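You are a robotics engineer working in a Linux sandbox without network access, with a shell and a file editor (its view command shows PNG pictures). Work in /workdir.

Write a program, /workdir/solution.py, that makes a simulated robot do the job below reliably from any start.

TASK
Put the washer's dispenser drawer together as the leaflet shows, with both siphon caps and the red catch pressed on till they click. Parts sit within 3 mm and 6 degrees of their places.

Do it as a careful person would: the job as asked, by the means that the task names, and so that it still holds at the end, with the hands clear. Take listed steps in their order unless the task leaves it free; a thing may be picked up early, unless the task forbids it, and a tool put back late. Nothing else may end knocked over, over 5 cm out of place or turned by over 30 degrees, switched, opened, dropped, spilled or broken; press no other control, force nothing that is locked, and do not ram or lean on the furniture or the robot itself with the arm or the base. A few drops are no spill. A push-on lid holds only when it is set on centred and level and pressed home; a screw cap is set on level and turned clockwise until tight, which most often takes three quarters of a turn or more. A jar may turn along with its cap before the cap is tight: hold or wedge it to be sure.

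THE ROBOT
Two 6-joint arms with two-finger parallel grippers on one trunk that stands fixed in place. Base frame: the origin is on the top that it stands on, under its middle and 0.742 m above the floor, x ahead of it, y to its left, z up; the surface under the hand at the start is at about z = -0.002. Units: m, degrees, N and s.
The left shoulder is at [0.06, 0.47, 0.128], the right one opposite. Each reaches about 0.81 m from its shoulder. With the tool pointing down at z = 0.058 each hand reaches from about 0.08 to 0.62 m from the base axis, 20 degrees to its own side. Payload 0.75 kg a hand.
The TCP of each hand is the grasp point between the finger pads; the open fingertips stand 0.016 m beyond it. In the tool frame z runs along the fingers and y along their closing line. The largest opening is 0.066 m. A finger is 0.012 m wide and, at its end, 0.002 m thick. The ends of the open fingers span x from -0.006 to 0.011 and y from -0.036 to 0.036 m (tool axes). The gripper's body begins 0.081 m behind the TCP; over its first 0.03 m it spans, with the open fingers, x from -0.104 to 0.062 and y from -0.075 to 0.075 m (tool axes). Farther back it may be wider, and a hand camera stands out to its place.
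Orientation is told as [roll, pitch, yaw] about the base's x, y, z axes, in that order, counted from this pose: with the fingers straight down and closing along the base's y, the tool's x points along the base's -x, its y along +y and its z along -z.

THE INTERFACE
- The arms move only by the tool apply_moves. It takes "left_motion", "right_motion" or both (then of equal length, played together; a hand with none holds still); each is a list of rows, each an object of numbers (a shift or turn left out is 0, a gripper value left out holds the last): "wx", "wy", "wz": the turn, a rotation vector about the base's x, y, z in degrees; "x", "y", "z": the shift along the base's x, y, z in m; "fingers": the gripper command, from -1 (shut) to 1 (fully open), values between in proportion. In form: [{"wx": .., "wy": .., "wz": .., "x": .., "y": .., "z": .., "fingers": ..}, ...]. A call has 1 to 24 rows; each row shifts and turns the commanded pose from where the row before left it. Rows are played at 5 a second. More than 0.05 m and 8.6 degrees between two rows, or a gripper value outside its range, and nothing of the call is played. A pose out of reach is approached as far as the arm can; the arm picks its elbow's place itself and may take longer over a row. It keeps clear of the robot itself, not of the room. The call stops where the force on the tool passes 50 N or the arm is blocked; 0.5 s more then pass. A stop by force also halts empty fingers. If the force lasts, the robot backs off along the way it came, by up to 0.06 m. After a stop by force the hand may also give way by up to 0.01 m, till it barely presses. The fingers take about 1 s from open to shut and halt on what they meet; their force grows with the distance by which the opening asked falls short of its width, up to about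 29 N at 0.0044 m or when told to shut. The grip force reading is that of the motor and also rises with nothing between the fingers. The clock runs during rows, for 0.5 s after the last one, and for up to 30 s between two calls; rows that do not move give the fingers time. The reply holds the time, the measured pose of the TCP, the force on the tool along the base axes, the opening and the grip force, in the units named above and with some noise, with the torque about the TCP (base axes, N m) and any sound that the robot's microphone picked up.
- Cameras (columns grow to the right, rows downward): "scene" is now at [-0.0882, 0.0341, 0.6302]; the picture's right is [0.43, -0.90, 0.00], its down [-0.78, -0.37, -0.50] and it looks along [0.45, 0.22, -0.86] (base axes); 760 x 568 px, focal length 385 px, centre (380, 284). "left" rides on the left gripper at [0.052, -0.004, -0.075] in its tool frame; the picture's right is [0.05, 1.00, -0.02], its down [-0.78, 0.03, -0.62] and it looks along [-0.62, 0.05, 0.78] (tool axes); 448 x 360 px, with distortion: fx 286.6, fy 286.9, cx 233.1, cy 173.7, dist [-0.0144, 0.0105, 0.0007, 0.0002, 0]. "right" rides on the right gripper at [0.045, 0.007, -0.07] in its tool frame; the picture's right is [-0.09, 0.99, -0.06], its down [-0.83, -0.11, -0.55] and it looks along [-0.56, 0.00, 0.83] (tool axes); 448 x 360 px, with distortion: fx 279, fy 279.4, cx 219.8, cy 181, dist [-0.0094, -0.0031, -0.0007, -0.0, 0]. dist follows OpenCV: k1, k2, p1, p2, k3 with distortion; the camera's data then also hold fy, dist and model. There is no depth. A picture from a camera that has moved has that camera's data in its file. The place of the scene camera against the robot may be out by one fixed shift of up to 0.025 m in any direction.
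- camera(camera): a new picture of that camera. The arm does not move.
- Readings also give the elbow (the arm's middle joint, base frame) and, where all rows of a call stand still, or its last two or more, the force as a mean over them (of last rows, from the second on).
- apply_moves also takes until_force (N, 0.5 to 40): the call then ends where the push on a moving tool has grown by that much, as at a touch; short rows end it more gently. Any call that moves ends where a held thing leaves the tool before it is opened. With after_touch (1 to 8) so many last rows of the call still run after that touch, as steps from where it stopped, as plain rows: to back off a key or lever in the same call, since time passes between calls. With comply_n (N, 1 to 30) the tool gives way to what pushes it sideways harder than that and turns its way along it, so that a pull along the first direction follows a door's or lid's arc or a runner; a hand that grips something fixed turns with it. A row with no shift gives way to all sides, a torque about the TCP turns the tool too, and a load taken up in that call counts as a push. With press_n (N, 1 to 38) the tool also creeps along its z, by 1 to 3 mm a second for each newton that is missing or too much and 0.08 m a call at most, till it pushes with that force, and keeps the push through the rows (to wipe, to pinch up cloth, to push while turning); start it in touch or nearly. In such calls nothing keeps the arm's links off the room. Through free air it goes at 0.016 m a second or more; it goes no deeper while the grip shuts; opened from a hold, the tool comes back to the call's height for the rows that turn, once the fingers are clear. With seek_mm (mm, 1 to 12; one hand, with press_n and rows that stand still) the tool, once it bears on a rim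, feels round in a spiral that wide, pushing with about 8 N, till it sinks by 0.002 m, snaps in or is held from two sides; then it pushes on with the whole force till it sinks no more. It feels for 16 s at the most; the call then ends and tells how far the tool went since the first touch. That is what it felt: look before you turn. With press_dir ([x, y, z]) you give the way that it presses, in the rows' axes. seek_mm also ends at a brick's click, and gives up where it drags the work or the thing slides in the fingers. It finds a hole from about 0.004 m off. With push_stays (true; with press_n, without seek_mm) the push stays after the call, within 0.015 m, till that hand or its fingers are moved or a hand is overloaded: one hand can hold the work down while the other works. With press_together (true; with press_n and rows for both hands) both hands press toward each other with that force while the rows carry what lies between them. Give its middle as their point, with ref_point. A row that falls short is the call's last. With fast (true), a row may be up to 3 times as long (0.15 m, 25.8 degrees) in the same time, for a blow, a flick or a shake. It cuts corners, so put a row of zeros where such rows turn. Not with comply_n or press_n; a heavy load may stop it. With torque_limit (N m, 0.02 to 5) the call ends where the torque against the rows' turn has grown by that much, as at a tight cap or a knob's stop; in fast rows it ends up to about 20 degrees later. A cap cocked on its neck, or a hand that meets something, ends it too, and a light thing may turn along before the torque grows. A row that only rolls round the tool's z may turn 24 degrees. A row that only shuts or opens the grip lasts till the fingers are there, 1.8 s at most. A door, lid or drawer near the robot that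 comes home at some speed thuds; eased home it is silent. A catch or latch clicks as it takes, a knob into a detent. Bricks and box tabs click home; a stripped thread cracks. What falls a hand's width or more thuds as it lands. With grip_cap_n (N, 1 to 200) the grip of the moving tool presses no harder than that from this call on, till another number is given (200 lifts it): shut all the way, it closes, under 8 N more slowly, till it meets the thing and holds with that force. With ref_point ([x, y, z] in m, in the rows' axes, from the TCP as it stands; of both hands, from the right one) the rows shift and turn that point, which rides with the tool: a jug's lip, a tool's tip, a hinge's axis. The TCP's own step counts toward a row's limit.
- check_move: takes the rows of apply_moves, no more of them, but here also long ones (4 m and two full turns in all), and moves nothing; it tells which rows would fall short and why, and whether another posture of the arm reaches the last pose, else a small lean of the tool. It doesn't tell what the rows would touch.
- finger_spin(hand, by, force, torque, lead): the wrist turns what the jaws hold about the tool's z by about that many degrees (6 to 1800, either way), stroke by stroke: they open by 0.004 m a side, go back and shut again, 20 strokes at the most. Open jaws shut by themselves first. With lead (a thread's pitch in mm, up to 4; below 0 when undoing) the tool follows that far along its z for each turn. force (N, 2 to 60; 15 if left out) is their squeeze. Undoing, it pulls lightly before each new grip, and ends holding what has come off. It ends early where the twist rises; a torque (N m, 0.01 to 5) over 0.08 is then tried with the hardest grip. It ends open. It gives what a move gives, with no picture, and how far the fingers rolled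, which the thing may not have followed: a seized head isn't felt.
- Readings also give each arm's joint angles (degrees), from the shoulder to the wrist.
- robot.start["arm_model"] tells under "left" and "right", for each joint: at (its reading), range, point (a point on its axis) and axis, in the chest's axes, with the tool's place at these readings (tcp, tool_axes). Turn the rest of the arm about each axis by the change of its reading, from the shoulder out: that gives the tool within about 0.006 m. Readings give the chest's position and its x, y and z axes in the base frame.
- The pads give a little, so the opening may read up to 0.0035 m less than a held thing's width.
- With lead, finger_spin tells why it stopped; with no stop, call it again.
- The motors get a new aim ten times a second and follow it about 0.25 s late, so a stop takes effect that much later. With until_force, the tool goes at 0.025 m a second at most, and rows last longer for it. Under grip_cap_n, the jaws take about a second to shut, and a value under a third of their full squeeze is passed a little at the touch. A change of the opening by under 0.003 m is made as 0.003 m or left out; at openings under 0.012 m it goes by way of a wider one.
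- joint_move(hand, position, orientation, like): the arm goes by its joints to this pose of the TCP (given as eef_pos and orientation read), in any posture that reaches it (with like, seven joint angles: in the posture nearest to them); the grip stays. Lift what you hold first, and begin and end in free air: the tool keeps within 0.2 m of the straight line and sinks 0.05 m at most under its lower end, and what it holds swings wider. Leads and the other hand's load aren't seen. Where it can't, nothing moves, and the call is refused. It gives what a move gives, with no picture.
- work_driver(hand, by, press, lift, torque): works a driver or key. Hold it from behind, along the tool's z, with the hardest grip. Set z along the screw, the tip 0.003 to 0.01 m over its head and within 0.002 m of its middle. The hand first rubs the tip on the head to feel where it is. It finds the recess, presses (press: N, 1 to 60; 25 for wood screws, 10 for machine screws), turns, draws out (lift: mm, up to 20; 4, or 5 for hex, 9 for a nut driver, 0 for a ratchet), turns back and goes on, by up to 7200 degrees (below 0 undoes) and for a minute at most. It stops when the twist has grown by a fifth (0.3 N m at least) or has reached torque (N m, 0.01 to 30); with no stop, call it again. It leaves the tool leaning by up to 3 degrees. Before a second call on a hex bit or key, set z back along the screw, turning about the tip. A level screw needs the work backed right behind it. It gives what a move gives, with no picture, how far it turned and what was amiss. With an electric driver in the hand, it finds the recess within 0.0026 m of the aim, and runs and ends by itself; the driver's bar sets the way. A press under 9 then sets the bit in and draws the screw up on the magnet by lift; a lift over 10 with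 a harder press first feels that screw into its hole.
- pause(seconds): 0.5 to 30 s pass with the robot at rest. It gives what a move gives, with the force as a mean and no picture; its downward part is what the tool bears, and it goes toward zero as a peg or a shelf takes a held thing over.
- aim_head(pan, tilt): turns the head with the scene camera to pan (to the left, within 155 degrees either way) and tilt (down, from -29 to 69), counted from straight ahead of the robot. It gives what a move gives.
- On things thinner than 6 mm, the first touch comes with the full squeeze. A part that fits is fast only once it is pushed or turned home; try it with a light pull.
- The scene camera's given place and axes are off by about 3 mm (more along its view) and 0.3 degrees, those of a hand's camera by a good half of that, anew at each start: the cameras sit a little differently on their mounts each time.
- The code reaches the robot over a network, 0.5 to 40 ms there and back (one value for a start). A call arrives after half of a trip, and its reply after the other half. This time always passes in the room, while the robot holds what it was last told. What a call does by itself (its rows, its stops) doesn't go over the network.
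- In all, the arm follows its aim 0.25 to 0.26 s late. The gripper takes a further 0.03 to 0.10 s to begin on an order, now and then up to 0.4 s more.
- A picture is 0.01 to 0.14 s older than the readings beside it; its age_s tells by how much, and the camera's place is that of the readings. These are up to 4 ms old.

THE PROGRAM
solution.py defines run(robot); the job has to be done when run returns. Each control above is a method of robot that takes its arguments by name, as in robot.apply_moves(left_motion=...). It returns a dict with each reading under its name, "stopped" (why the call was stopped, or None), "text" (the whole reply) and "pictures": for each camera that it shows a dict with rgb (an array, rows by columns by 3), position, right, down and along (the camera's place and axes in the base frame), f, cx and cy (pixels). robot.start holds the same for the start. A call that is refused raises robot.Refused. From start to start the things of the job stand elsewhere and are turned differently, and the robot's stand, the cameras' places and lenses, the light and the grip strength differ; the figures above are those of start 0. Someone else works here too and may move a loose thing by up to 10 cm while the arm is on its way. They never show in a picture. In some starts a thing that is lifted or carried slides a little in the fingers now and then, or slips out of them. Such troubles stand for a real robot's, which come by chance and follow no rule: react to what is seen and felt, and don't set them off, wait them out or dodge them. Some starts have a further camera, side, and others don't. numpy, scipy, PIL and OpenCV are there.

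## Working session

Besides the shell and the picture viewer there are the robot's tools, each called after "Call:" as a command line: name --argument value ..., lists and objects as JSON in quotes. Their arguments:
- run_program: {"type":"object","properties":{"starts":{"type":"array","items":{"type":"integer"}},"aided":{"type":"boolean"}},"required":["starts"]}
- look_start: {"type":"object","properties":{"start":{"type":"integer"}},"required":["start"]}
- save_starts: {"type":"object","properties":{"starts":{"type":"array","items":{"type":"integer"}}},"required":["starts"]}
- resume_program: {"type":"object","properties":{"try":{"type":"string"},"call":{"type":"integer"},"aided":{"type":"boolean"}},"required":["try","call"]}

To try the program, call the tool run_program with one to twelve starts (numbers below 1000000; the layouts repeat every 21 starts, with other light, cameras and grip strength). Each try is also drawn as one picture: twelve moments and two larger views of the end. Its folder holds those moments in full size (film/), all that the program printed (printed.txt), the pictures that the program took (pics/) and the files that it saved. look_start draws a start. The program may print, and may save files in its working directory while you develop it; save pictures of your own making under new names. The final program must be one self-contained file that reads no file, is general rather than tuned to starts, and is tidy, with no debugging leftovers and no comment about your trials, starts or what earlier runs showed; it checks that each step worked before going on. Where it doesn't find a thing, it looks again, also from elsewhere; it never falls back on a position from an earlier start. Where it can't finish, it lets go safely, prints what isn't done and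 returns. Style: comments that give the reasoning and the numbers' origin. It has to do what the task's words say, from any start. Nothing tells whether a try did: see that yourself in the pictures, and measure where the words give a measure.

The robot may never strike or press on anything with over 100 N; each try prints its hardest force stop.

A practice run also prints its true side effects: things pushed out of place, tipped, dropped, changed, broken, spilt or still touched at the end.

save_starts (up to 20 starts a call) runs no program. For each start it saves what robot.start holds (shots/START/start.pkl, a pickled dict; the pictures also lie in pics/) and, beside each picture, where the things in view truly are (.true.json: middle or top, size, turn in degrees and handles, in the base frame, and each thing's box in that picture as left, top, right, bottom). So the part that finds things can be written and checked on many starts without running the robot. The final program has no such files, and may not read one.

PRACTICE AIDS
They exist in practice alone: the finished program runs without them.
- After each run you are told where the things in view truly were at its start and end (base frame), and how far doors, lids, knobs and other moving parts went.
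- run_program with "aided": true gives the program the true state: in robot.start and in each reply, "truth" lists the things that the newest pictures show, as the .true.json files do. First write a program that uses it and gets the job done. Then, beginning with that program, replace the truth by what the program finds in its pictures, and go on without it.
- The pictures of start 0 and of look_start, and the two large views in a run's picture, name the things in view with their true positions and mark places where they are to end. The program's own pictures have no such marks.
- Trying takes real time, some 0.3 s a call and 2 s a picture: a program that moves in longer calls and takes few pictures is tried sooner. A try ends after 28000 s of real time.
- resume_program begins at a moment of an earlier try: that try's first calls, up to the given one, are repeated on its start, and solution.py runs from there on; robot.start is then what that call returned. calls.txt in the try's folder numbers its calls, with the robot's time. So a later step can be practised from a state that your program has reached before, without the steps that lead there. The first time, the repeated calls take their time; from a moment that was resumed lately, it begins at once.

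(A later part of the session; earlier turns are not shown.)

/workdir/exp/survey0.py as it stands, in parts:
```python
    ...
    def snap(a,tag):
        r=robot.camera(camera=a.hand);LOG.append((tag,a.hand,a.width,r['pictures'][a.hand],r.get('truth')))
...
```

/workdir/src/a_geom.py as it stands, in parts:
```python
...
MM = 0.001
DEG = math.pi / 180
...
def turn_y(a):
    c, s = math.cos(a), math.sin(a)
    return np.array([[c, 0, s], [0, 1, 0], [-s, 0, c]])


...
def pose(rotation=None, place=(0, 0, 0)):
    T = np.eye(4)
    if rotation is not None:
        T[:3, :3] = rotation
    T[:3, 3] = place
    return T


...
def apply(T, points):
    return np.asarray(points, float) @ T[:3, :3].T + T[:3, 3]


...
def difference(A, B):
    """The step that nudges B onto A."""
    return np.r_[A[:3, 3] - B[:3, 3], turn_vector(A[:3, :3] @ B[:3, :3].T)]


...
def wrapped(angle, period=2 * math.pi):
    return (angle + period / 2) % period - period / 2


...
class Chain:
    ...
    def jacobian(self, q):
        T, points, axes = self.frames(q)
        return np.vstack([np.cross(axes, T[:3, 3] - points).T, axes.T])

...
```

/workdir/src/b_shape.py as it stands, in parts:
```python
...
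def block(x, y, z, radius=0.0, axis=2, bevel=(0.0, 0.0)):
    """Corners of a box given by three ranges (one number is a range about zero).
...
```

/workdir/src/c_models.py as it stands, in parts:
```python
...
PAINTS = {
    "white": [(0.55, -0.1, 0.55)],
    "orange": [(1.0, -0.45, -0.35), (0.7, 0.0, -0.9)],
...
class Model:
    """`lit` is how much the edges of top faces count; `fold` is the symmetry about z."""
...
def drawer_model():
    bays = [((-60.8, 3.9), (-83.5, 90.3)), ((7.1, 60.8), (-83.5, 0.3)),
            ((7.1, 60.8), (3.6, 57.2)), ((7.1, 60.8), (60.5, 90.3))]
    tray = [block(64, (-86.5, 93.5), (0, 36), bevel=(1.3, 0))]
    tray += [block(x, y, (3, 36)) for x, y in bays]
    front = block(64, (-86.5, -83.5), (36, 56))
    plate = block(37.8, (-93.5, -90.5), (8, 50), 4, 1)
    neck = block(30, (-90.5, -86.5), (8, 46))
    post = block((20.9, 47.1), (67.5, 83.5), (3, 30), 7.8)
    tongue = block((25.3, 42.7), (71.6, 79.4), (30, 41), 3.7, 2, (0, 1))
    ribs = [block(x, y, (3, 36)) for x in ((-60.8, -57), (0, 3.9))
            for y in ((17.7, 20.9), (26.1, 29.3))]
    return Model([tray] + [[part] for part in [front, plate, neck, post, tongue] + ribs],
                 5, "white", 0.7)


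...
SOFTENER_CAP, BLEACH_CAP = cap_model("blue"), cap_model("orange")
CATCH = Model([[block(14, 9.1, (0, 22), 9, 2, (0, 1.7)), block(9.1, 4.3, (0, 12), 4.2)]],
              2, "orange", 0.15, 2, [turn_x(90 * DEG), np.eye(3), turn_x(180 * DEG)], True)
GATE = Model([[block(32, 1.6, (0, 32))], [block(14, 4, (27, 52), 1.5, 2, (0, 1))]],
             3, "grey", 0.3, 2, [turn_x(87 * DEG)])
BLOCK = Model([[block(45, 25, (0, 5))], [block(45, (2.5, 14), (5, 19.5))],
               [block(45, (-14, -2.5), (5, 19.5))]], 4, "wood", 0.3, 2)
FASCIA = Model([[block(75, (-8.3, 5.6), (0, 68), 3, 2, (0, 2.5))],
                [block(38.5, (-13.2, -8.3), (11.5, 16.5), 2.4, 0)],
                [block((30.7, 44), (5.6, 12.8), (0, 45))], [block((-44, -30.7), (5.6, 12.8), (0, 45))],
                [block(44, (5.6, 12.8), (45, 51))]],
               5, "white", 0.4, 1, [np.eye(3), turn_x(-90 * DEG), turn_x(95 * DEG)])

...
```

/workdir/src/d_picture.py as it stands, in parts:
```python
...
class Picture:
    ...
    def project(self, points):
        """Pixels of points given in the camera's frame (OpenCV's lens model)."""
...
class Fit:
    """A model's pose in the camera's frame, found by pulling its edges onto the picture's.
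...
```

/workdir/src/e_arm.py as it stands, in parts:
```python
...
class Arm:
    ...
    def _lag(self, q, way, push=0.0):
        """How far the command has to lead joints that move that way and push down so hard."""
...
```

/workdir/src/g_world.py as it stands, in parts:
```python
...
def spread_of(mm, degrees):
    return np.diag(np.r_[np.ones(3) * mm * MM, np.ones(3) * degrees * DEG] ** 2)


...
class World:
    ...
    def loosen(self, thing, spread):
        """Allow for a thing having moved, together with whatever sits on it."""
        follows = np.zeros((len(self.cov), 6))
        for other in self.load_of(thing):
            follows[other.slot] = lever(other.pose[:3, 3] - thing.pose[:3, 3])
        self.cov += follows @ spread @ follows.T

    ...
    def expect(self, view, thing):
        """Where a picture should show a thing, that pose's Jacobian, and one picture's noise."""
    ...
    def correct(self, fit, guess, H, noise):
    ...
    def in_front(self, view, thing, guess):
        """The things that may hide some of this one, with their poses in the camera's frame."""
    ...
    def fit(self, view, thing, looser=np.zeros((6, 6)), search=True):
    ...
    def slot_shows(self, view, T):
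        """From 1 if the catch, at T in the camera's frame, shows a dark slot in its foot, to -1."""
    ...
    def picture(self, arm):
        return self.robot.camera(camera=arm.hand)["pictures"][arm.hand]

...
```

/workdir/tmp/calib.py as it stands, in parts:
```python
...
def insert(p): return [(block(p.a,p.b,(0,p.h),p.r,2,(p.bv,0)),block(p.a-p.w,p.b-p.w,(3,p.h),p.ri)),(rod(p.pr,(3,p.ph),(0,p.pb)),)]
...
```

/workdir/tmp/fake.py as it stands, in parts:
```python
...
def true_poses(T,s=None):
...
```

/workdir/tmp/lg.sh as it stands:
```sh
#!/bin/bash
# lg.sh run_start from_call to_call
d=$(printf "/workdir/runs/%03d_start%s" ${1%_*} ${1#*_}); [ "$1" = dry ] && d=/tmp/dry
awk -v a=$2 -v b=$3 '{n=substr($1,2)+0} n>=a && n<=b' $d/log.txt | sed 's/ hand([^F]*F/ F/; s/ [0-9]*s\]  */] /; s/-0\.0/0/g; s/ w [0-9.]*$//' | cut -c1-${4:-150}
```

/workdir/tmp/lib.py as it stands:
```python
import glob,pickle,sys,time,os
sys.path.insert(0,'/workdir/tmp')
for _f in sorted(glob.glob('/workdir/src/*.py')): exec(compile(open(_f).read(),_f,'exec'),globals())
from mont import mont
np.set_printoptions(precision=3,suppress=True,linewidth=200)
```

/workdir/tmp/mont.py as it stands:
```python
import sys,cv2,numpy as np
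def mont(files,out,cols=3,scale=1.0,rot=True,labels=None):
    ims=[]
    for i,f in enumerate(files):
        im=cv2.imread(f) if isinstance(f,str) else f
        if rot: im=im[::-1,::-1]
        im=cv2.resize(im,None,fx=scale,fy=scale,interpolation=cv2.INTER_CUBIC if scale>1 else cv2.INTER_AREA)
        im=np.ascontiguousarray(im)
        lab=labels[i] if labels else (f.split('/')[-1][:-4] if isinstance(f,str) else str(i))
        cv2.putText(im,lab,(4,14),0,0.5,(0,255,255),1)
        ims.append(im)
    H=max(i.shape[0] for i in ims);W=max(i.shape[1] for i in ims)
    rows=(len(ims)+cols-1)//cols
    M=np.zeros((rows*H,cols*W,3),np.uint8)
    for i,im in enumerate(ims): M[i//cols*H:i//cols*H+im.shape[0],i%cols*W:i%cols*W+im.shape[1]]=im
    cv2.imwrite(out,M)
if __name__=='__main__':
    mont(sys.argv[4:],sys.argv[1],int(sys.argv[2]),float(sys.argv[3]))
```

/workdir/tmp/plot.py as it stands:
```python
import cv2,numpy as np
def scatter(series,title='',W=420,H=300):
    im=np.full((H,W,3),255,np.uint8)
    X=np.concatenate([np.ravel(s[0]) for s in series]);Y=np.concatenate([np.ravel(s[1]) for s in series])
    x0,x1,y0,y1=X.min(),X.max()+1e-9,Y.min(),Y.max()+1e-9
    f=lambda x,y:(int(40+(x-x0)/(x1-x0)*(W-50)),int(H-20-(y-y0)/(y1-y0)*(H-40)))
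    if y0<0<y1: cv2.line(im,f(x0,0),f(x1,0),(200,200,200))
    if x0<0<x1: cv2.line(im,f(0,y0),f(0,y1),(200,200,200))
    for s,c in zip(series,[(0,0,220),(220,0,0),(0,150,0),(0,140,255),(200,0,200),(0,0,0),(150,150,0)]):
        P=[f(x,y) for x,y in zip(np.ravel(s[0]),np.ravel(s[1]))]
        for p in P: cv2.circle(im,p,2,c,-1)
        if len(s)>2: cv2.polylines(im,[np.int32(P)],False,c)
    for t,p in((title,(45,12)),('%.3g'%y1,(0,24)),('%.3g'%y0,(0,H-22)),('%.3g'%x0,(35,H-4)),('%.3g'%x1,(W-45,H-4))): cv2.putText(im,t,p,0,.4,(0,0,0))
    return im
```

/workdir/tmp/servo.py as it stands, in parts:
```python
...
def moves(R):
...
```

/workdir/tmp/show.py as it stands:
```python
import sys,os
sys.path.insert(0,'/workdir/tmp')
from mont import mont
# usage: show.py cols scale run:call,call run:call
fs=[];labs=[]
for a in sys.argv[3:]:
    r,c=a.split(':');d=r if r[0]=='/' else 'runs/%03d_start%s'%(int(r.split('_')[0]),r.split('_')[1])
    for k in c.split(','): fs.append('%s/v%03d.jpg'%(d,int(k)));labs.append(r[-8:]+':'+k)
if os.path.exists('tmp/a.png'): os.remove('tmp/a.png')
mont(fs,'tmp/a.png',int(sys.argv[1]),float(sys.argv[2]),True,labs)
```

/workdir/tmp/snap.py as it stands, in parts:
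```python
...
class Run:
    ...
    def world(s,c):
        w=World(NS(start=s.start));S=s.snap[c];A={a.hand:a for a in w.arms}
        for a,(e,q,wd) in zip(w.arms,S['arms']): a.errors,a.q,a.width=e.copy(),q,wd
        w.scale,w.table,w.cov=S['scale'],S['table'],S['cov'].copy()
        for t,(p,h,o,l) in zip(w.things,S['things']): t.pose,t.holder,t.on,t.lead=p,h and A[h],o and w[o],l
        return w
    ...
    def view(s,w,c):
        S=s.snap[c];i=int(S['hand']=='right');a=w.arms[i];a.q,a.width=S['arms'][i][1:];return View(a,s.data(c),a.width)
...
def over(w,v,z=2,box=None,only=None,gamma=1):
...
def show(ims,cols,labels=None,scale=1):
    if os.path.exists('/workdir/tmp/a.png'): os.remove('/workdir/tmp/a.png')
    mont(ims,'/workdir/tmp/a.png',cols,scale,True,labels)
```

View /workdir/tmp/a.png

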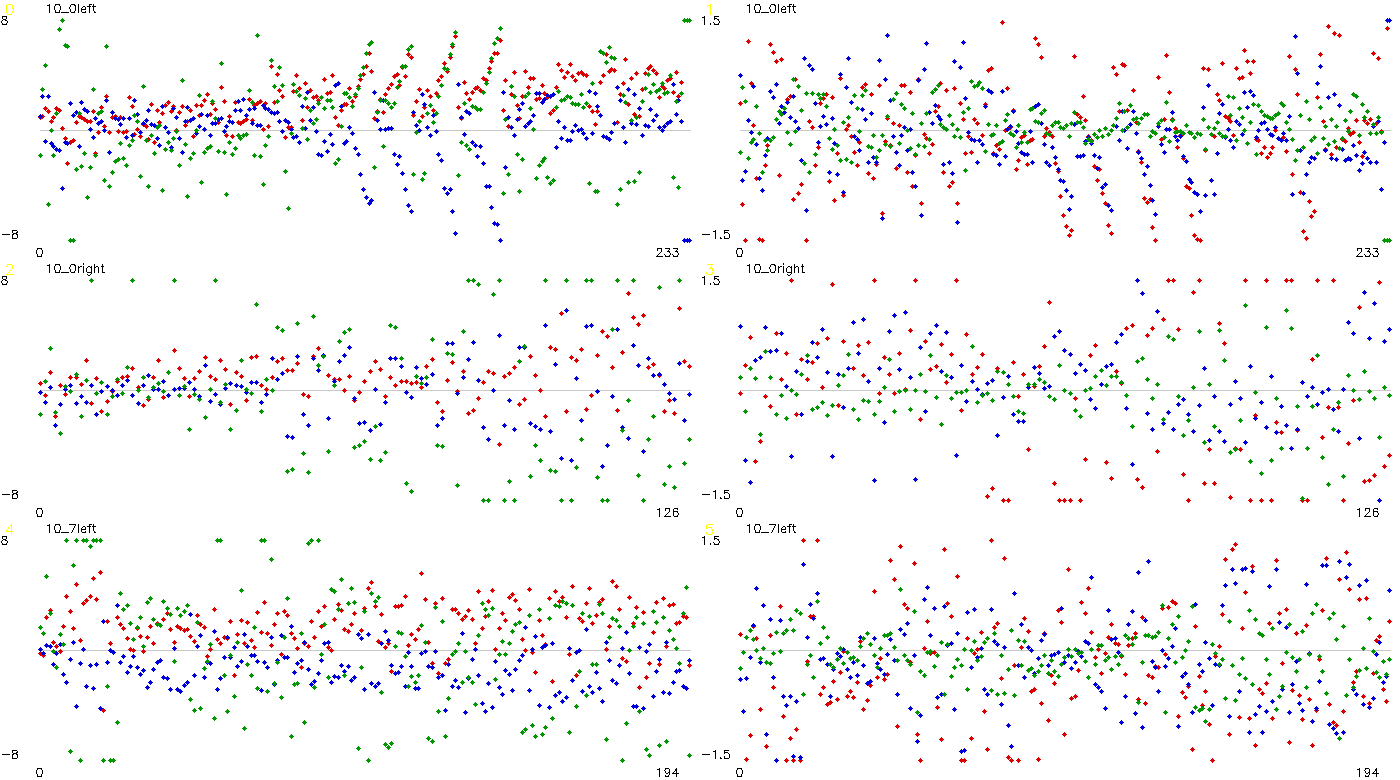

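```bash
cd /workdir && grep "PICK\|TROUBLE\|LOWER\|INSPECT catch\|TEXT" runs/010_start7/log.txt | cut -c1-110 | grep -v "be found"; tmp/lg.sh 10_7 292 319 | grep -v look| cut -c1-70 | paste - -; grep "look" runs/010_start7/log.txt | awk '{n=substr($1,2)+0} (n>=215)' | grep -o "^\[[0-9]*\|catch [0-9./]*" | tr '\n' ' '
```

```text
[38 65s] PICK gate left lean 24 at (374.9 -68.5 22.4) lead 0.0 s 1.031 table -9.6 expect w 8.3
[42 75s] TROUBLE the gate isn't where it was
[47 82s] PICK gate left lean 24 at (375.4 -68.5 21.8) lead 0.0 s 1.034 table -10.4 expect w 8.3
[50 86s] TROUBLE the gate isn't where it was
[58 99s] PICK gate left lean 24 at (375.4 -68.7 21.8) lead 0.0 s 1.034 table -10.3 expect w 8.3
[69 114s] LOWER gate to (221.2 191.6 -7.3)
[96 150s] TROUBLE the gate isn't where it was
[98 154s]   TEXT None ['heard: thud']
[204 345s] INSPECT catch -0.0
[220 390s] PICK catch left lean -90 at (118.8 52.5 -0.5) lead 1.1 s 1.033 table -10.0 expect w 28.9
[228 408s] TROUBLE the catch lies otherwise than planned
[228 408s] PICK catch right lean -90 at (118.7 52.8 -0.6) lead 0.2 s 1.033 table -10.0 expect w 28.9
[234 423s] TROUBLE the catch lies otherwise than planned
[234 423s] PICK catch left lean -90 at (119.0 51.9 -0.7) lead 0.2 s 1.033 table -10.2 expect w 28.9
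[238 434s] TROUBLE the catch lies otherwise than planned
[238 434s] PICK catch left lean 90 at (118.4 52.6 -0.7) lead 0.2 s 1.033 table -10.2 expect w 28.9
[249 445s] LOWER catch to (414.3 460.2 -0.8)
[266 468s] PICK catch left lean 40 at (422.0 469.9 1.0) lead 2.3 s 1.033 table -10.2 expect w 28.9
[273 478s] TROUBLE the catch lies otherwise than planned
[273 478s] PICK catch left lean 40 at (420.5 467.8 -0.6) lead 0.5 s 1.033 table -10.3 expect w 28.9
[288 502s] LOWER catch to (264.3 118.9 20.3)
[359 582s] TROUBLE the catch doesn't go in
[293] (0.1 0.3 16.6)(0.2 -0.2 0) F (-0.1 -0.1 4.9)	[295] (3.0 3.5 17.5)(0.6 -0.7 0) F (-6.4 6.6 -0.2)
[296] (0.8 1.5 15.7)(0.3 -0.4 -0.3) F (6.5 -7.1 6.3)	[297] (0.7 1.5 15.7)(0.3 -0.4 -0.3) F (5.1 -3.8 8.2)
[298] (0.6 1.4 15.8)(0.4 -0.5 -0.3) F (3.6 -3.1 7.3)	[299] (-0.3 1.5 16.0)(0.3 -0.5 -0.3) F (7.5 -7.2 9.3)
[300] (0.4 1.7 15.4)(0.5 -0.7 -0.2) F (2.9 -2.7 9.4)	[301] (-0.8 0.7 16.6)(0.1 0.1 -0.1) F (-3.8 6.0 3.5)
[302] (0.0 0.8 16.0)(0.2 -0.1 0.0) F (2.3 -1.7 11.0)	[303] (0.2 1.1 15.4)(0.5 -0.3 0) F (2.1 -2.5 14.1)
[304] (1.1 2.4 22.2)(0.2 0.3 0.3) F (-1.0 0.9 -5.3)	[305] (-1.7 -1.2 17.7)(-0.1 0.1 -0.2) F (6.6 -7.4 -1.8)
[306] (1.3 0.3 20.4)(-0.3 0.1 0.3) F (-6.9 6.3 0.4)	[308] (-0.7 -0.4 17.3)(-0.2 0.4 0.1) F (7.5 -7.0 -1.3)
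[309] (0.8 0.6 19.0)(0.3 -0.2 0) F (6.6 -7.7 -1.3)	[310] (-0.6 -0.7 17.8)(-0.3 0.1 0.0) F (0.3 -0.8 3.1)
[311] (1.3 2.3 18.9)(0.3 -0.4 0.0) F (-0.7 0.5 -4.3)	[312] (-0.9 -1.1 18.2)(-0.1 0.3 0.1) F (6.4 -6.1 -2.3)
[313] (1.0 0.8 17.7)(0.1 0.0 0.1) F (-6.7 6.4 0.6)	[314] (-1.3 -1.7 19.5)(-0.2 0 0) F (7.4 -8.2 -1.8)
[315] (-0.3 0.5 18.2)(0.1 0.2 0.2) F (-6.0 6.6 0.0)	[316] (-0.6 0 16.4)(0.1 0.2 0.1) F (-1.6 3.4 3.6)
[317] (0.6 1.0 15.5)(0.5 0 0.2) F (-2.3 2.9 5.7)	[318] (1.0 1.5 14.8)(0.6 -0.4 0.1) F (-1.0 1.2 9.3)
[319] (-0.3 -0.1 19.3)(-0.1 -0.1 0) F (0.0 0.0 -4.6)	
[216 catch 0.86/161/1 [220 catch 0.87/185/1 [226 catch 0.87/191/0 [228 catch 0.87/219/0 [234 catch 0.75/202/5 [238 catch 0.86/190/1 [242 catch 0.87/169/0 [244 catch 0.87/193/1 [249 catch 0.86/144/1 [254 catch 0.83/139/0 [257 catch 0.81/136/0 [266 catch 0.84/188/0 [270 catch 0.94/162/1 [273 catch 0.95/184/0 [279 catch 0.94/162/1 [282 catch 0.89/172/0 [288 catch 0.89/139/1 [292 catch 0.83/124/1 [294 catch 0.83/131/0 [307 catch 0.86/134/0 [320 catch 0.86/134/0 [332 catch 0.86/134/0 [338 catch 0.82/128/0 [350 catch 0.86/133/0 
```

```bash
cd /workdir && python - <<'EOF'
import sys;sys.path.insert(0,'/workdir/tmp')
from snap import *
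ims=[];L=[]
for r,cs in(('10_7',[c for c in range(205,290)]),('10_0',range(240,296))):
  R=Run(r)
  for c in cs:
    if c not in R.snap: continue
    w=R.world(c);v=R.view(w,c);th=w['catch']
    if th.pose is None: continue
    f=w.fit(v,th)
    if not f.good: continue
    T=f.pose;U=T@pose(turn_y(np.pi),[0,0,.022*w.scale])
    im=over(w,v,2,'catch',['x']);ims.append(cv2.resize(im,(170,170)));L.append('%d %.1f %.1f'%(c,w.slot_shows(v,T),w.slot_shows(v,U)))
show(ims,8,L)
EOF
```

```text
(no output)
```

View /workdir/tmp/a.png

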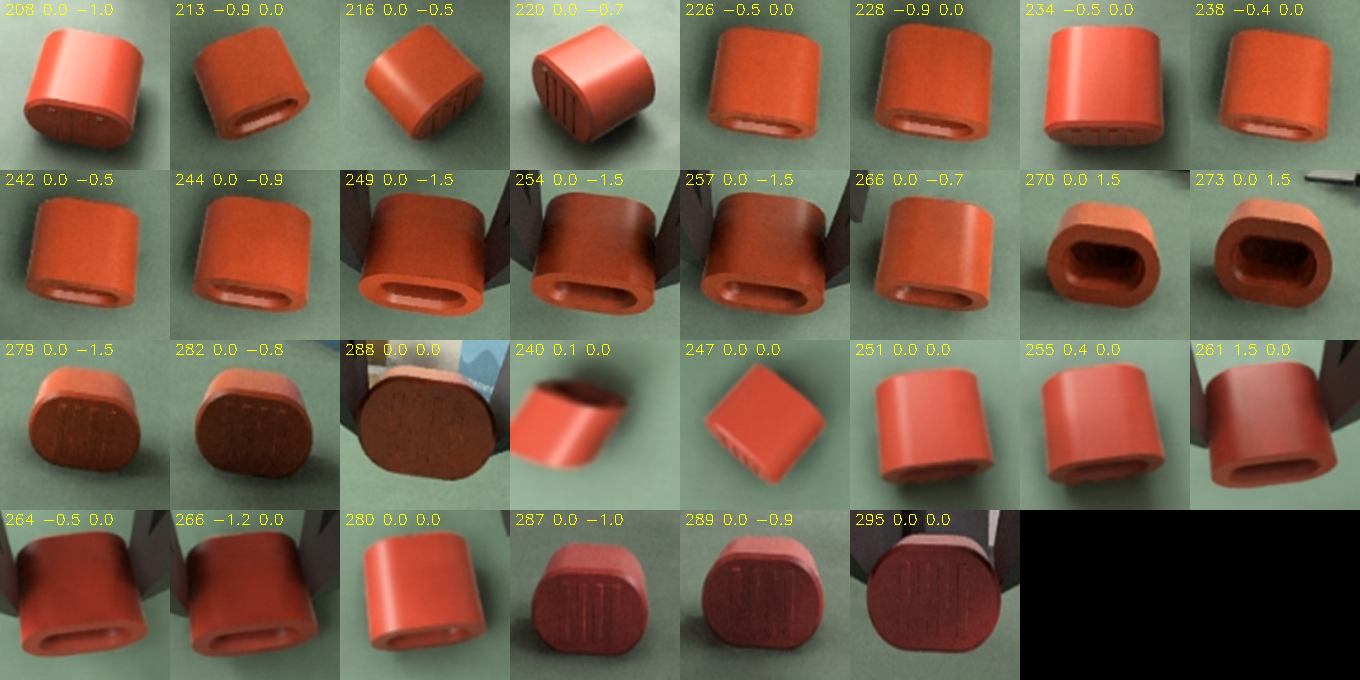

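```bash
cd /workdir && python tmp/show.py 3 0.55 10_7:294,332,42,69,76,96; tmp/lg.sh 10_7 69 96 | cut -c1-70 | paste - -; grep "^\[\(28[3-9]\|293\|333\)" runs/010_start7/log.txt | cut -c1-130
```

```text
[69] look l gate 0.81/209/0 sI 0.94/209/0 block 0.87/294/0 	[69] LOWER gate to (221.2 191.6 -7.3)
[70] (229.0 197.4 51.0)(0.1 -1.3 -178.2) F (0.3 -0.9 -4.2)	[72] (-1.8 1.1 69.6)(0.1 0.2 0.4) F (1.0 -1.6 1.7)
[73] (-1.5 0.0 54.0)(0.1 0.2 0.4) F (0.7 -1.7 3.0)	[74] look l gate 0.57/144/7 drawer 0.80/704/2 
[75] (-0.8 -0.3 38.5)(0.2 0.1 0.2) F (0.6 -0.2 3.2)	[76] look l gate 0.59/150/4 drawer 0.77/666/2 
[77] (-0.8 -0.3 36.8)(0.2 0.2 0.1) F (-1.7 4.6 0.7)	[78] (-1.2 -0.3 37.0)(-0.2 0.1 0) F (-1.2 4.5 -1.5)
[79] (0.2 0.4 38.2)(-0.1 -0.1 0.0) F (-1.8 6.0 -0.4)	[80] (1.7 0.2 37.8)(0.3 -0.1 -0.1) F (1.1 -1.7 1.1)
[81] (-0.2 0 36.9)(-0.1 0.0 -0.3) F (2.0 -3.9 1.0)	[82] (-0.1 -0.2 35.2)(0.0 0.1 0.2) F (0.3 -0.9 3.4)
[83] (-0.5 0.1 31.8)(-0.1 0.2 -0.2) F (-0.3 -1.3 2.0)	[84] (-1.0 -0.3 28.1)(0.0 0.0 0.0) F (0.9 -1.6 3.4)
[85] (-1.3 -0.5 25.3)(-0.3 0.4 0.1) F (-2.6 4.2 1.2)	[86] (-0.1 0.5 25.0)(0 0.0 0) F (0.5 -3.1 2.7)
[87] (-0.2 0.8 20.3)(0.1 0 0.1) F (0.8 -1.5 3.1)	[88] (0 0.2 16.8)(0.1 0.1 0.1) F (0.0 -1.2 3.5)
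[89] (-0.5 -0.1 12.8)(-0.1 0.3 0.0) F (-0.1 -0.2 2.1)	[90] (0.2 0.5 12.1)(0.1 0.1 -0.1) F (1.8 -5.3 0.2)
[91] (-0.2 0.1 7.8)(-0.1 0.3 -0.1) F (0.0 -1.3 3.4)	[92] (1.2 0.9 7.4)(0.2 0 0.2) F (0.2 -1.8 1.3)
[93] (0.1 0.5 3.3)(0.0 0.2 0.1) F (-0.3 -2.3 7.1)	[94] (0.1 0.6 3.3)(0.0 0.2 0.1) F (-0.5 -1.7 13.0)
[95] (-0.5 0.3 7.6)(-0.1 0.3 0.1) F (1.1 -3.4 -3.1)	[96] look l drawer 0.73/688/2 MISSED ['gate']
[96] lose gate	[96] TROUBLE the gate isn't where it was
[96] STEP gate 	
[283 497s]      (-0.2 -0.9 -0.1)(-0.0 -0.1 -0.1) F (-4.2 1.0 2.9) w 45.2
[284 498s]      (-0.1 -0.9 0.0)(-0.0 -0.2 0.0) F (1.8 -1.7 -2.3) w 45.2
[285 499s]      (-0.6 -0.0 0.9)(-0.1 -0.1 -0.0) F (3.9 -2.2 -2.7) w 45.2
[286 500s]      (-0.6 0.0 0.9)(-0.1 -0.1 -0.0) F (3.5 -1.8 0.2) w 28.2
[287 502s]      in hand (-0.6 0.0 0.9)(-0.0 -0.1 0.0) F (-0.2 0.1 -4.5) w 28.2
[288 502s]   look l catch 0.89/139/1 
[288 502s] LOWER catch to (264.3 118.9 20.3)
[293 512s]      (0.1 0.3 16.6)(0.2 -0.2 -0.0) hand(-0.7 -0.2 1.0)(0.5 0.5 0.6) F (-0.1 -0.1 4.9) w 28.2
[333 554s]      (-0.3 0.3 18.0)(0.2 -0.1 0.1) hand(-0.8 -0.3 1.1)(0.0 0.3 0.6) F (-1.2 2.7 -0.6) w 28.2
```

View /workdir/tmp/a.png

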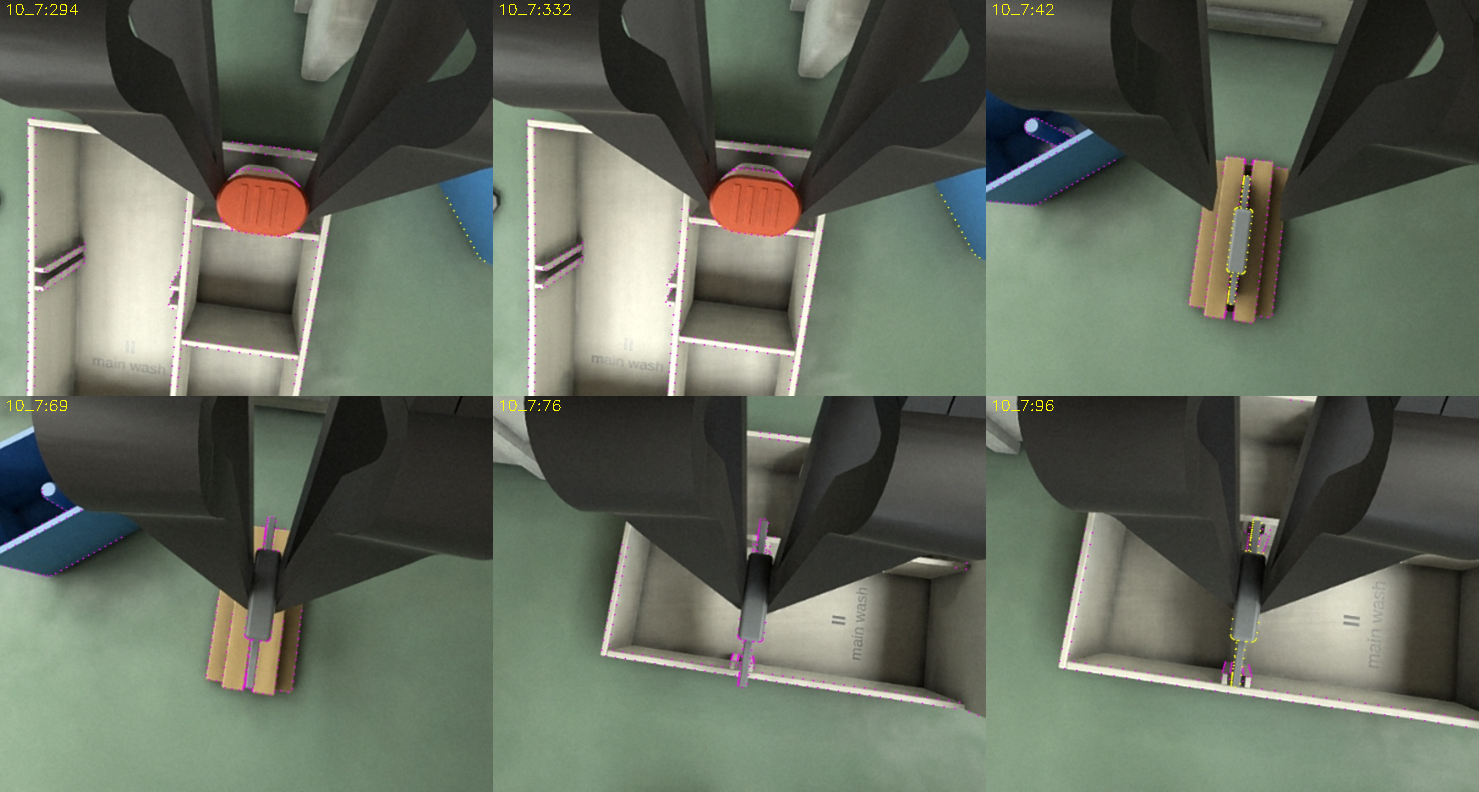

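```bash
cd /workdir && grep -n "lose\|found fascia" runs/010_start7/log.txt | cut -c1-100 | head; python - <<'EOF'
p='/workdir/src/c_models.py';s=open(p).read()
s=s.replace("block(14, 4, (27, 52), 1.5, 2, (0, 1))]],\n             3,","block(14, 4, (32, 52), 1.5, 2, (0, 1))]],\n             2,").replace("block(32, 1.6,","block(32, 1.5,")
s=s.replace("block(38.5, (-13.2","block(41, (-13.2").replace('5, "white", 0.4, 1','3, "white", 0.4, 1')
open(p,'w').write(s)
EOF
cat > tmp/refine.py <<'EOF'
from snap import *
import calib
def gate(p): return [(block(32,p.t,(0,p.h)),),(block(p.a,p.tt,(p.z0,p.H),1.5,2,(0,1)),)]
def fascia(p): return [(block(p.L,(p.y0,p.y1),(0,p.h),p.r,2,(0,p.b2)),),(block(p.hw,(p.hy,p.y0),(p.h0,p.h1),2.,0),),(block((30.7,p.cw),(p.y1,p.cy),(0,45)),),(block((-p.cw,-30.7),(p.y1,p.cy),(0,45)),),(block(p.cw,(p.y1,p.cy),(45,p.ch)),)]
def blk(p): return [(block(p.L,p.W,(0,p.b)),),(block(p.l,(p.s0,p.s1),(p.b,p.h)),),(block(p.l,(-p.s1,-p.s0),(p.b,p.h)),)]
SP={'gate':(gate,dict(t=1.5,h=32,a=14,tt=4,z0=31.5,H=52),2,(),'liquid gate'),
'fascia':(fascia,dict(L=75,y0=-8.3,y1=5.6,h=68,r=3,b2=2.5,hw=41,hy=-13.2,h0=11.5,h1=16.5,cw=44,cy=12.8,ch=51),3,('L','y1'),'fascia panel'),
'block':(blk,dict(L=45,W=25,b=5,l=45,s0=2.5,s1=14,h=19.5),4,('L',),None),
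'softener insert':(calib.insert,dict(a=26.2,b=41.2,h=46,r=6,w=3.2,ri=3,pr=4.9,ph=36,bv=2.5,pb=1.8),4,('b','h'),'softener insert'),
'catch':(lambda p:[(block(p.a,p.t,(0,p.h),p.r,2,(0,p.bv)),block(p.sa,p.sb,(0,12),4))],dict(a=14,t=9.1,h=22,r=8.8,bv=1.7,sa=9.1,sb=4.3),2,(),'release catch'),
'softener cap':(calib.cap,dict(r=9,zh=42,ri=6,R=12,bv=1.5),3,(),'softener siphon cap'),
'drawer':(calib.drawer,dict(yf=-86.5,tf=3,b=64,h=36,xd=5.5,y1=2,y2=58.9,yg=23.5,xp=34,yp=75.5,zt=41,tw=37.8,th=50,hf=56,w=3.2,yt=-93.5,tt=3,t0=8,pw=13.1,pt=8,zp=30,gw=8.7,gt=3.9,rs=4.2,rt=1.6,rh=36,rl=3.8,bv=1.3),5,('yf','hf'),'dispenser drawer')}
Rs=[Run(r) for r in sys.argv[2:]]
for name in sys.argv[1].split(','):
    build,P,sp,fix,old=SP[name];V=[]
    for R in Rs:
        s=true_poses({t['name']:t for t in R.start['truth']})[1];n=0
        for c in R.snap:
            w=R.world(c);th=w[name]
            if th.pose is None or th.holder and th.holder.hand!=R.snap[c]['hand']: continue
            v=R.view(w,c);G,H,N=w.expect(v,th)
            if np.linalg.norm(apply(G,th.model.shape.middle))>.2: continue
            ot=w.in_front(v,th,G);S=H@w.cov@H.T+N+spread_of(1.5,1.5);f=Fit(v.picture,th.model,s,G,S,ot);v.picture._slopes={}
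            if f.support>.6 and f.evidence>120 and n<25: n+=1;V.append(NS(p=v.picture,s=s,G=G,S=S,ot=ot,f=f,lab=R.name+':%d'%c))
    keys=[k for k in P if k not in fix];P0=dict(P)
    for it in range(6):
        m=Model(build(NS(**P)),sp,th.model.colour,th.model.lit);sh=m.shape
        def pts(P):
            c=np.vstack([x for s in build(NS(**P)) for x in s])*MM;a=c[sh.rows[:,0].astype(int)];b=c[sh.rows[:,1].astype(int)];return a+(b-a)*sh.rows[:,2:3]
        dP=np.stack([(pts({**P,k:P[k]+1e-3})-sh.points)/1e-3 for k in keys],2)
        H=np.eye(len(keys));g=np.array([P0[k]-P[k] for k in keys],float)
        for v in V:
            v.f=f=Fit(v.p,m,v.s,v.G,v.S,v.ot,start=v.f.pose,reaches=(4,3) if it<4 else (2,2));v.p._slopes={}
            if f.support<.5: continue
            o=f.outline;X=apply(f.pose,o.points);miss=np.sum((f.aims-v.p.project(X))*o.normal,1);side=o.normal*v.p.focal/X[:,2:];mv=np.c_[side,-np.sum(side*X[:,:2],1)/X[:,2]]
            J=np.c_[mv,np.cross(X-f.pose[:3,3],mv)];K=np.einsum('nj,njk->nk',mv@f.pose[:3,:3]*v.s,dP[o.index]);w_=o.weight*f.agree/2.45
            St=np.linalg.inv(v.S);Ai=np.linalg.inv(J.T@(J*w_[:,None])+St);B=J.T@(K*w_[:,None])
            H+=K.T@(K*w_[:,None])-B.T@Ai@B;g+=K.T@(w_*miss)-B.T@Ai@(J.T@(w_*miss)+St@difference(v.G,f.pose))
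        for k,x in zip(keys,np.linalg.solve(H,g)*1.3): P[k]+=x
        if name=='catch': P['r']=min(P['r'],P['t']-.1);P['sb']=max(P['sb'],4.05)
        for k in('bv','b2','pb'):
            if k in P: P[k]=max(P[k],.2)
    sup=np.array([v.f.support for v in V]);print(name,len(V),np.percentile(sup,[0,10,50,90]),' '.join('%s=%.2f(%.2f)'%(k,P[k],e) for k,e in zip(keys,np.sqrt(np.diag(np.linalg.inv(H))))))
EOF
export OMP_NUM_THREADS=1 OPENBLAS_NUM_THREADS=1; python tmp/refine.py "gate,fascia,block,softener insert,catch,drawer" 10_0 10_7; sed -i 's/"white": \[(0.55, -0.1, 0.55)\]/"white": [(0.55, -0.1, 0.55), (0.8, -1.6, 0.8)]/' src/c_models.py;  python tmp/refine.py "fascia,drawer" 10_0 10_7
```

```text
11:[32 44s]   lose fascia
12:[32 44s] found fascia None
30:[42 75s]   lose gate
41:[50 86s]   lose gate
88:[96 150s]   lose gateTraceback (most recent call last):
  File "/workdir/tmp/refine.py", line 17, in <module>
    s=true_poses({t['name']:t for t in R.start['truth']})[1];n=0
      ^^^^^^^^^^
NameError: name 'true_poses' is not defined
Traceback (most recent call last):
  File "/workdir/tmp/refine.py", line 17, in <module>
    s=true_poses({t['name']:t for t in R.start['truth']})[1];n=0
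      ^^^^^^^^^^
NameError: name 'true_poses' is not defined
```

```bash
cd /workdir && sed -i 's/^import calib/import calib\nfrom fake import true_poses/' tmp/refine.py; export OMP_NUM_THREADS=1 OPENBLAS_NUM_THREADS=1;  python tmp/refine.py "fascia,drawer" 10_0 10_7;  sed -i 's/"white": \[(0.55, -0.1, 0.55), (0.8, -1.6, 0.8)\]/"white": [(0.55, -0.1, 0.55)]/' src/c_models.py; python tmp/refine.py "gate,fascia,block,softener insert,catch,drawer" 10_0 10_7
```

```text
fascia 8 [0.805 0.817 0.847 0.909] y0=-8.51(0.10) h=68.25(0.82) r=3.15(0.34) b2=2.25(0.82) hw=40.88(0.31) hy=-13.91(0.12) h0=12.88(0.71) h1=17.43(0.86) cw=44.17(0.27) cy=12.79(0.19) ch=49.60(0.69)
drawer 39 [0.643 0.855 0.895 0.959] tf=4.17(0.09) b=63.60(0.06) h=36.52(0.13) xd=5.37(0.03) y1=2.50(0.10) y2=59.18(0.04) yg=23.87(0.10) xp=34.23(0.12) yp=75.15(0.11) zt=41.00(1.00) tw=38.04(0.83) th=49.60(0.71) w=2.77(0.01) yt=-92.79(0.63) tt=3.00(1.00) t0=8.00(1.00) pw=13.72(0.11) pt=7.61(0.17) zp=29.76(0.80) gw=8.70(1.00) gt=3.90(1.00) rs=4.38(0.03) rt=1.13(0.03) rh=36.63(0.17) rl=4.02(0.07) bv=1.34(0.21)
gate 12 [0.541 0.564 0.684 0.784] t=1.65(0.03) h=31.57(0.46) a=13.95(0.07) tt=3.90(0.03) z0=32.74(0.53) H=52.19(0.50)
fascia 4 [0.802 0.832 0.914 0.928] y0=-8.44(0.14) h=68.04(0.85) r=3.06(0.36) b2=2.46(0.85) hw=39.59(0.35) hy=-13.68(0.14) h0=12.76(0.70) h1=16.79(0.93) cw=44.12(0.30) cy=12.73(0.20) ch=50.15(0.80)
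block 20 [0.751 0.827 0.865 0.904] W=25.03(0.04) b=4.55(0.11) l=44.88(0.07) s0=2.47(0.04) s1=13.97(0.04) h=18.74(0.16)
softener insert 9 [0.636 0.83  0.94  0.95 ] a=26.19(0.05) r=6.00(0.00) w=3.12(0.03) ri=2.97(0.25) pr=4.96(0.11) ph=35.88(0.75) bv=2.48(0.57) pb=1.92(0.75)
catch 47 [0.809 0.824 0.888 0.942] a=14.04(0.05) t=8.91(0.05) h=21.95(0.13) r=8.81(0.08) bv=0.73(0.14) sa=9.83(0.23) sb=5.33(0.22)
drawer 39 [0.684 0.855 0.895 0.96 ] tf=4.21(0.09) b=63.59(0.06) h=36.62(0.13) xd=5.37(0.03) y1=2.54(0.10) y2=59.19(0.04) yg=23.88(0.10) xp=34.21(0.12) yp=75.17(0.12) zt=41.00(1.00) tw=38.07(0.83) th=49.57(0.71) w=2.77(0.01) yt=-92.73(0.63) tt=3.00(1.00) t0=8.00(1.00) pw=13.72(0.11) pt=7.58(0.17) zp=29.78(0.80) gw=8.70(1.00) gt=3.90(1.00) rs=4.37(0.03) rt=1.13(0.03) rh=36.71(0.17) rl=4.02(0.07) bv=1.14(0.21)
```

```bash
cd /workdir && python - <<'EOF'
import sys;sys.path.insert(0,'/workdir/tmp')
from snap import *
ims=[]
for r,c in(('10_0',301),('10_7',76)):
    R=Run(r);w=R.world(c);v=R.view(w,c);th=w['drawer'];w.loosen(th,spread_of(2,2));f=w.fit(v,th);w.correct(f,*w.expect(v,th));print(f.support,w.scale)
    ims.append(over(w,v,2.6,'drawer',['drawer'],1))
show(ims,2)
EOF
```

```text
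0.6579636226589184 1.0086003801614059
0.7773228831395391 1.0342608822058665
```

View /workdir/tmp/a.png

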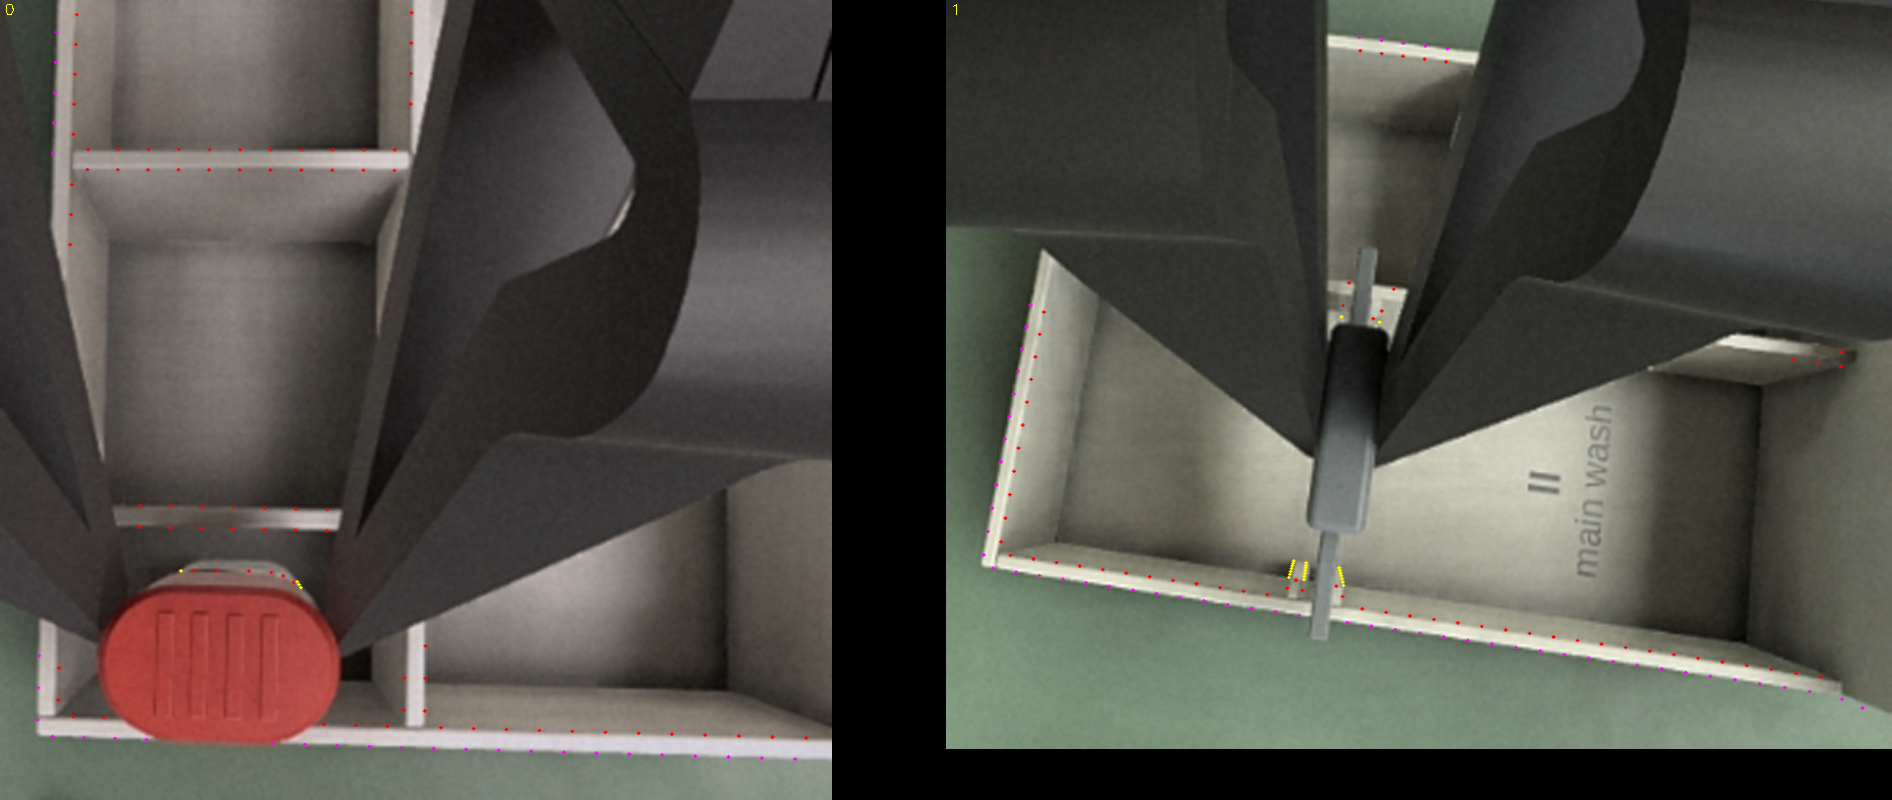

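```bash
cd /workdir && python - <<'EOF'
p='/workdir/src/c_models.py';s=open(p).read()
s=s.replace('''    bays = [((-60.8, 3.9), (-83.5, 90.3)), ((7.1, 60.8), (-83.5, 0.3)),
            ((7.1, 60.8), (3.6, 57.2)), ((7.1, 60.8), (60.5, 90.3))]''','''    bays = [((-61, 4), (-83.5, 90.5)), ((7, 61), (-83.5, 0.5)),
            ((7, 61), (3.5, 57.5)), ((7, 61), (60.5, 90.5))]''')
s=s.replace('''for x in ((-60.8, -57), (0, 3.9))
            for y in ((17.7, 20.9), (26.1, 29.3))]''','''for x in ((-61, -57), (0, 4))
            for y in ((17.9, 20.5), (26.5, 29.1))]''')
s=s.replace("block(14, 9.1, (0, 22), 9, 2, (0, 1.7)), block(9.1, 4.3, (0, 12), 4.2)","block(14, 9, (0, 22), 8.9, 2, (0, 1)), block(9.6, 5, (0, 12), 4.5)")
s=s.replace("block(32, 1.5,","block(32, 1.6,")
s=s.replace("(-8.3, 5.6), (0, 68)","(-8.4, 5.6), (0, 68.3)").replace("block(41, (-13.2, -8.3), (11.5, 16.5), 2.4, 0)","block(41, (-13.6, -8.4), (12.3, 17.2), 2.2, 0)").replace("(45, 51))]]","(45, 50.5))]]")
s=s.replace('"white": [(0.55, -0.1, 0.55)]','"white": [(0.55, -0.1, 0.55), (0.8, -1.6, 0.8)]')
open(p,'w').write(s)
EOF
cat > tmp/servo2.py <<'EOF'
from servo import *
def data(rs):
    out=[]
    for r in rs:
        M=moves(Run(r))
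        for h in('left','right'):
            m=[]
            for x in M:
                if x.h!=h or x.F[2]>4.5 or any(c is None for c in x.C) or (r=='10_0' and 480<x.c<637) or len(x.C)<4: continue
                x.l0=x.a._lag(x.q,np.zeros(6));x.B=x.a._lag(x.q,np.ones(6))-x.l0;x.Ji=np.linalg.inv(x.a.chain.jacobian(x.q));d=x.q-x.q0
                x.small=abs(d).max()<8*DEG;last=wrapped(x.C[-2]-x.C[-3])
                x.way=np.sign(d)*(abs(d)>.1*DEG) if x.small else np.sign(last)*(abs(last)>.1*DEG)
                x.y=x.qc-x.q-x.l0-x.way*x.B;m.append(x)
            out.append(m)
    return out
def score(D,make):
    E=[]
    for m in D:
        f=make()
        for x in m:
            e=f(x)*(x.way!=0)
            if x.small and x.q[2]>55*DEG: E.append((x.a.chain.jacobian(x.q)@e)[:3]*1e3)
    E=np.array(E);l=np.linalg.norm(E[:,:2],axis=1);return 'lat %s z %s n %d'%(np.percentile(l,[50,90,98]),np.percentile(abs(E[:,2]),[50,90,98]),len(E))
def trim(g,o):
    T=np.zeros((2,6))
    def f(x):
        e=x.y-np.where(x.way>0,T[1],T[0]);W=np.array([x.way<0,x.way>0]);T[:]+=g*np.clip(e,-.8*DEG,.8*DEG)*(W+o*W[::-1]);return e
    return f
def kf(jm=.4,jd=.1,jq=.05,qc=.15,qo=.1,qb=.03):
    s=np.zeros(18);P=np.diag(np.r_[[2*MM]*3,[.2*DEG]*3,[.1*DEG]*6,[.1*DEG]*6]**2)
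    def f(x):
        k=min(1,abs(x.q-x.q0).max())+.01;P[:]+=np.diag(np.r_[[qc*MM]*3,[.01*DEG]*3,[qo*DEG*k**.5]*6,[qb*DEG*k**.5]*6]**2)
        H=np.c_[x.Ji,np.eye(6),np.diag(x.way)];e=x.y-H@s;R=x.Ji@spread_of(jm,jd)@x.Ji.T+np.diag(np.where(x.way!=0,jq*DEG,1)**2)
        K=P@H.T@np.linalg.inv(H@P@H.T+R);s[:]+=K@e;P[:]-=K@H@P;return e
    return f
D=data(sys.argv[1:])
print('none',score(D,lambda:trim(0,0)))
for g,o in((.35,0),(.2,0),(.3,.6),(.2,.6),(.2,1)): print(g,o,score(D,lambda:trim(g,o)))
for k in({},dict(qc=.3),dict(qc=.07),dict(qo=0),dict(qo=.2),dict(qb=0),dict(qb=.1),dict(jq=.1),dict(jq=.02),dict(jm=.2),dict(jd=.03),dict(jd=.2)): print(k,score(D,lambda:kf(**k)))
EOF
export OMP_NUM_THREADS=1 OPENBLAS_NUM_THREADS=1; python tmp/servo2.py 10_0 10_7
```

```text
none lat [1.429 3.336 4.075] z [1.226 2.779 3.724] n 219
0.35 0 lat [0.762 1.788 2.714] z [0.421 1.496 2.617] n 219
0.2 0 lat [0.796 1.836 2.884] z [0.453 1.56  2.403] n 219
0.3 0.6 lat [0.719 1.663 2.465] z [0.418 1.46  2.235] n 219
0.2 0.6 lat [0.764 1.786 2.581] z [0.449 1.437 2.191] n 219
0.2 1 lat [0.756 1.768 2.383] z [0.461 1.36  2.061] n 219
{} lat [0.665 1.471 2.123] z [0.399 1.312 2.178] n 219
{'qc': 0.3} lat [0.709 1.487 2.186] z [0.404 1.349 2.36 ] n 219
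{'qc': 0.07} lat [0.659 1.434 2.1  ] z [0.404 1.306 2.133] n 219
{'qo': 0} lat [0.661 1.565 2.251] z [0.404 1.27  2.123] n 219
{'qo': 0.2} lat [0.696 1.547 2.087] z [0.391 1.368 2.46 ] n 219
{'qb': 0} lat [0.615 1.511 2.124] z [0.399 1.245 2.285] n 219
{'qb': 0.1} lat [0.677 1.628 2.192] z [0.417 1.349 2.427] n 219
{'jq': 0.1} lat [0.649 1.491 2.009] z [0.402 1.307 2.253] n 219
{'jq': 0.02} lat [0.697 1.464 2.162] z [0.428 1.314 2.346] n 219
{'jm': 0.2} lat [0.683 1.537 2.14 ] z [0.396 1.417 2.388] n 219
{'jd': 0.03} lat [0.684 1.494 2.121] z [0.382 1.39  2.392] n 219
{'jd': 0.2} lat [0.674 1.519 2.11 ] z [0.422 1.293 2.06 ] n 219
```

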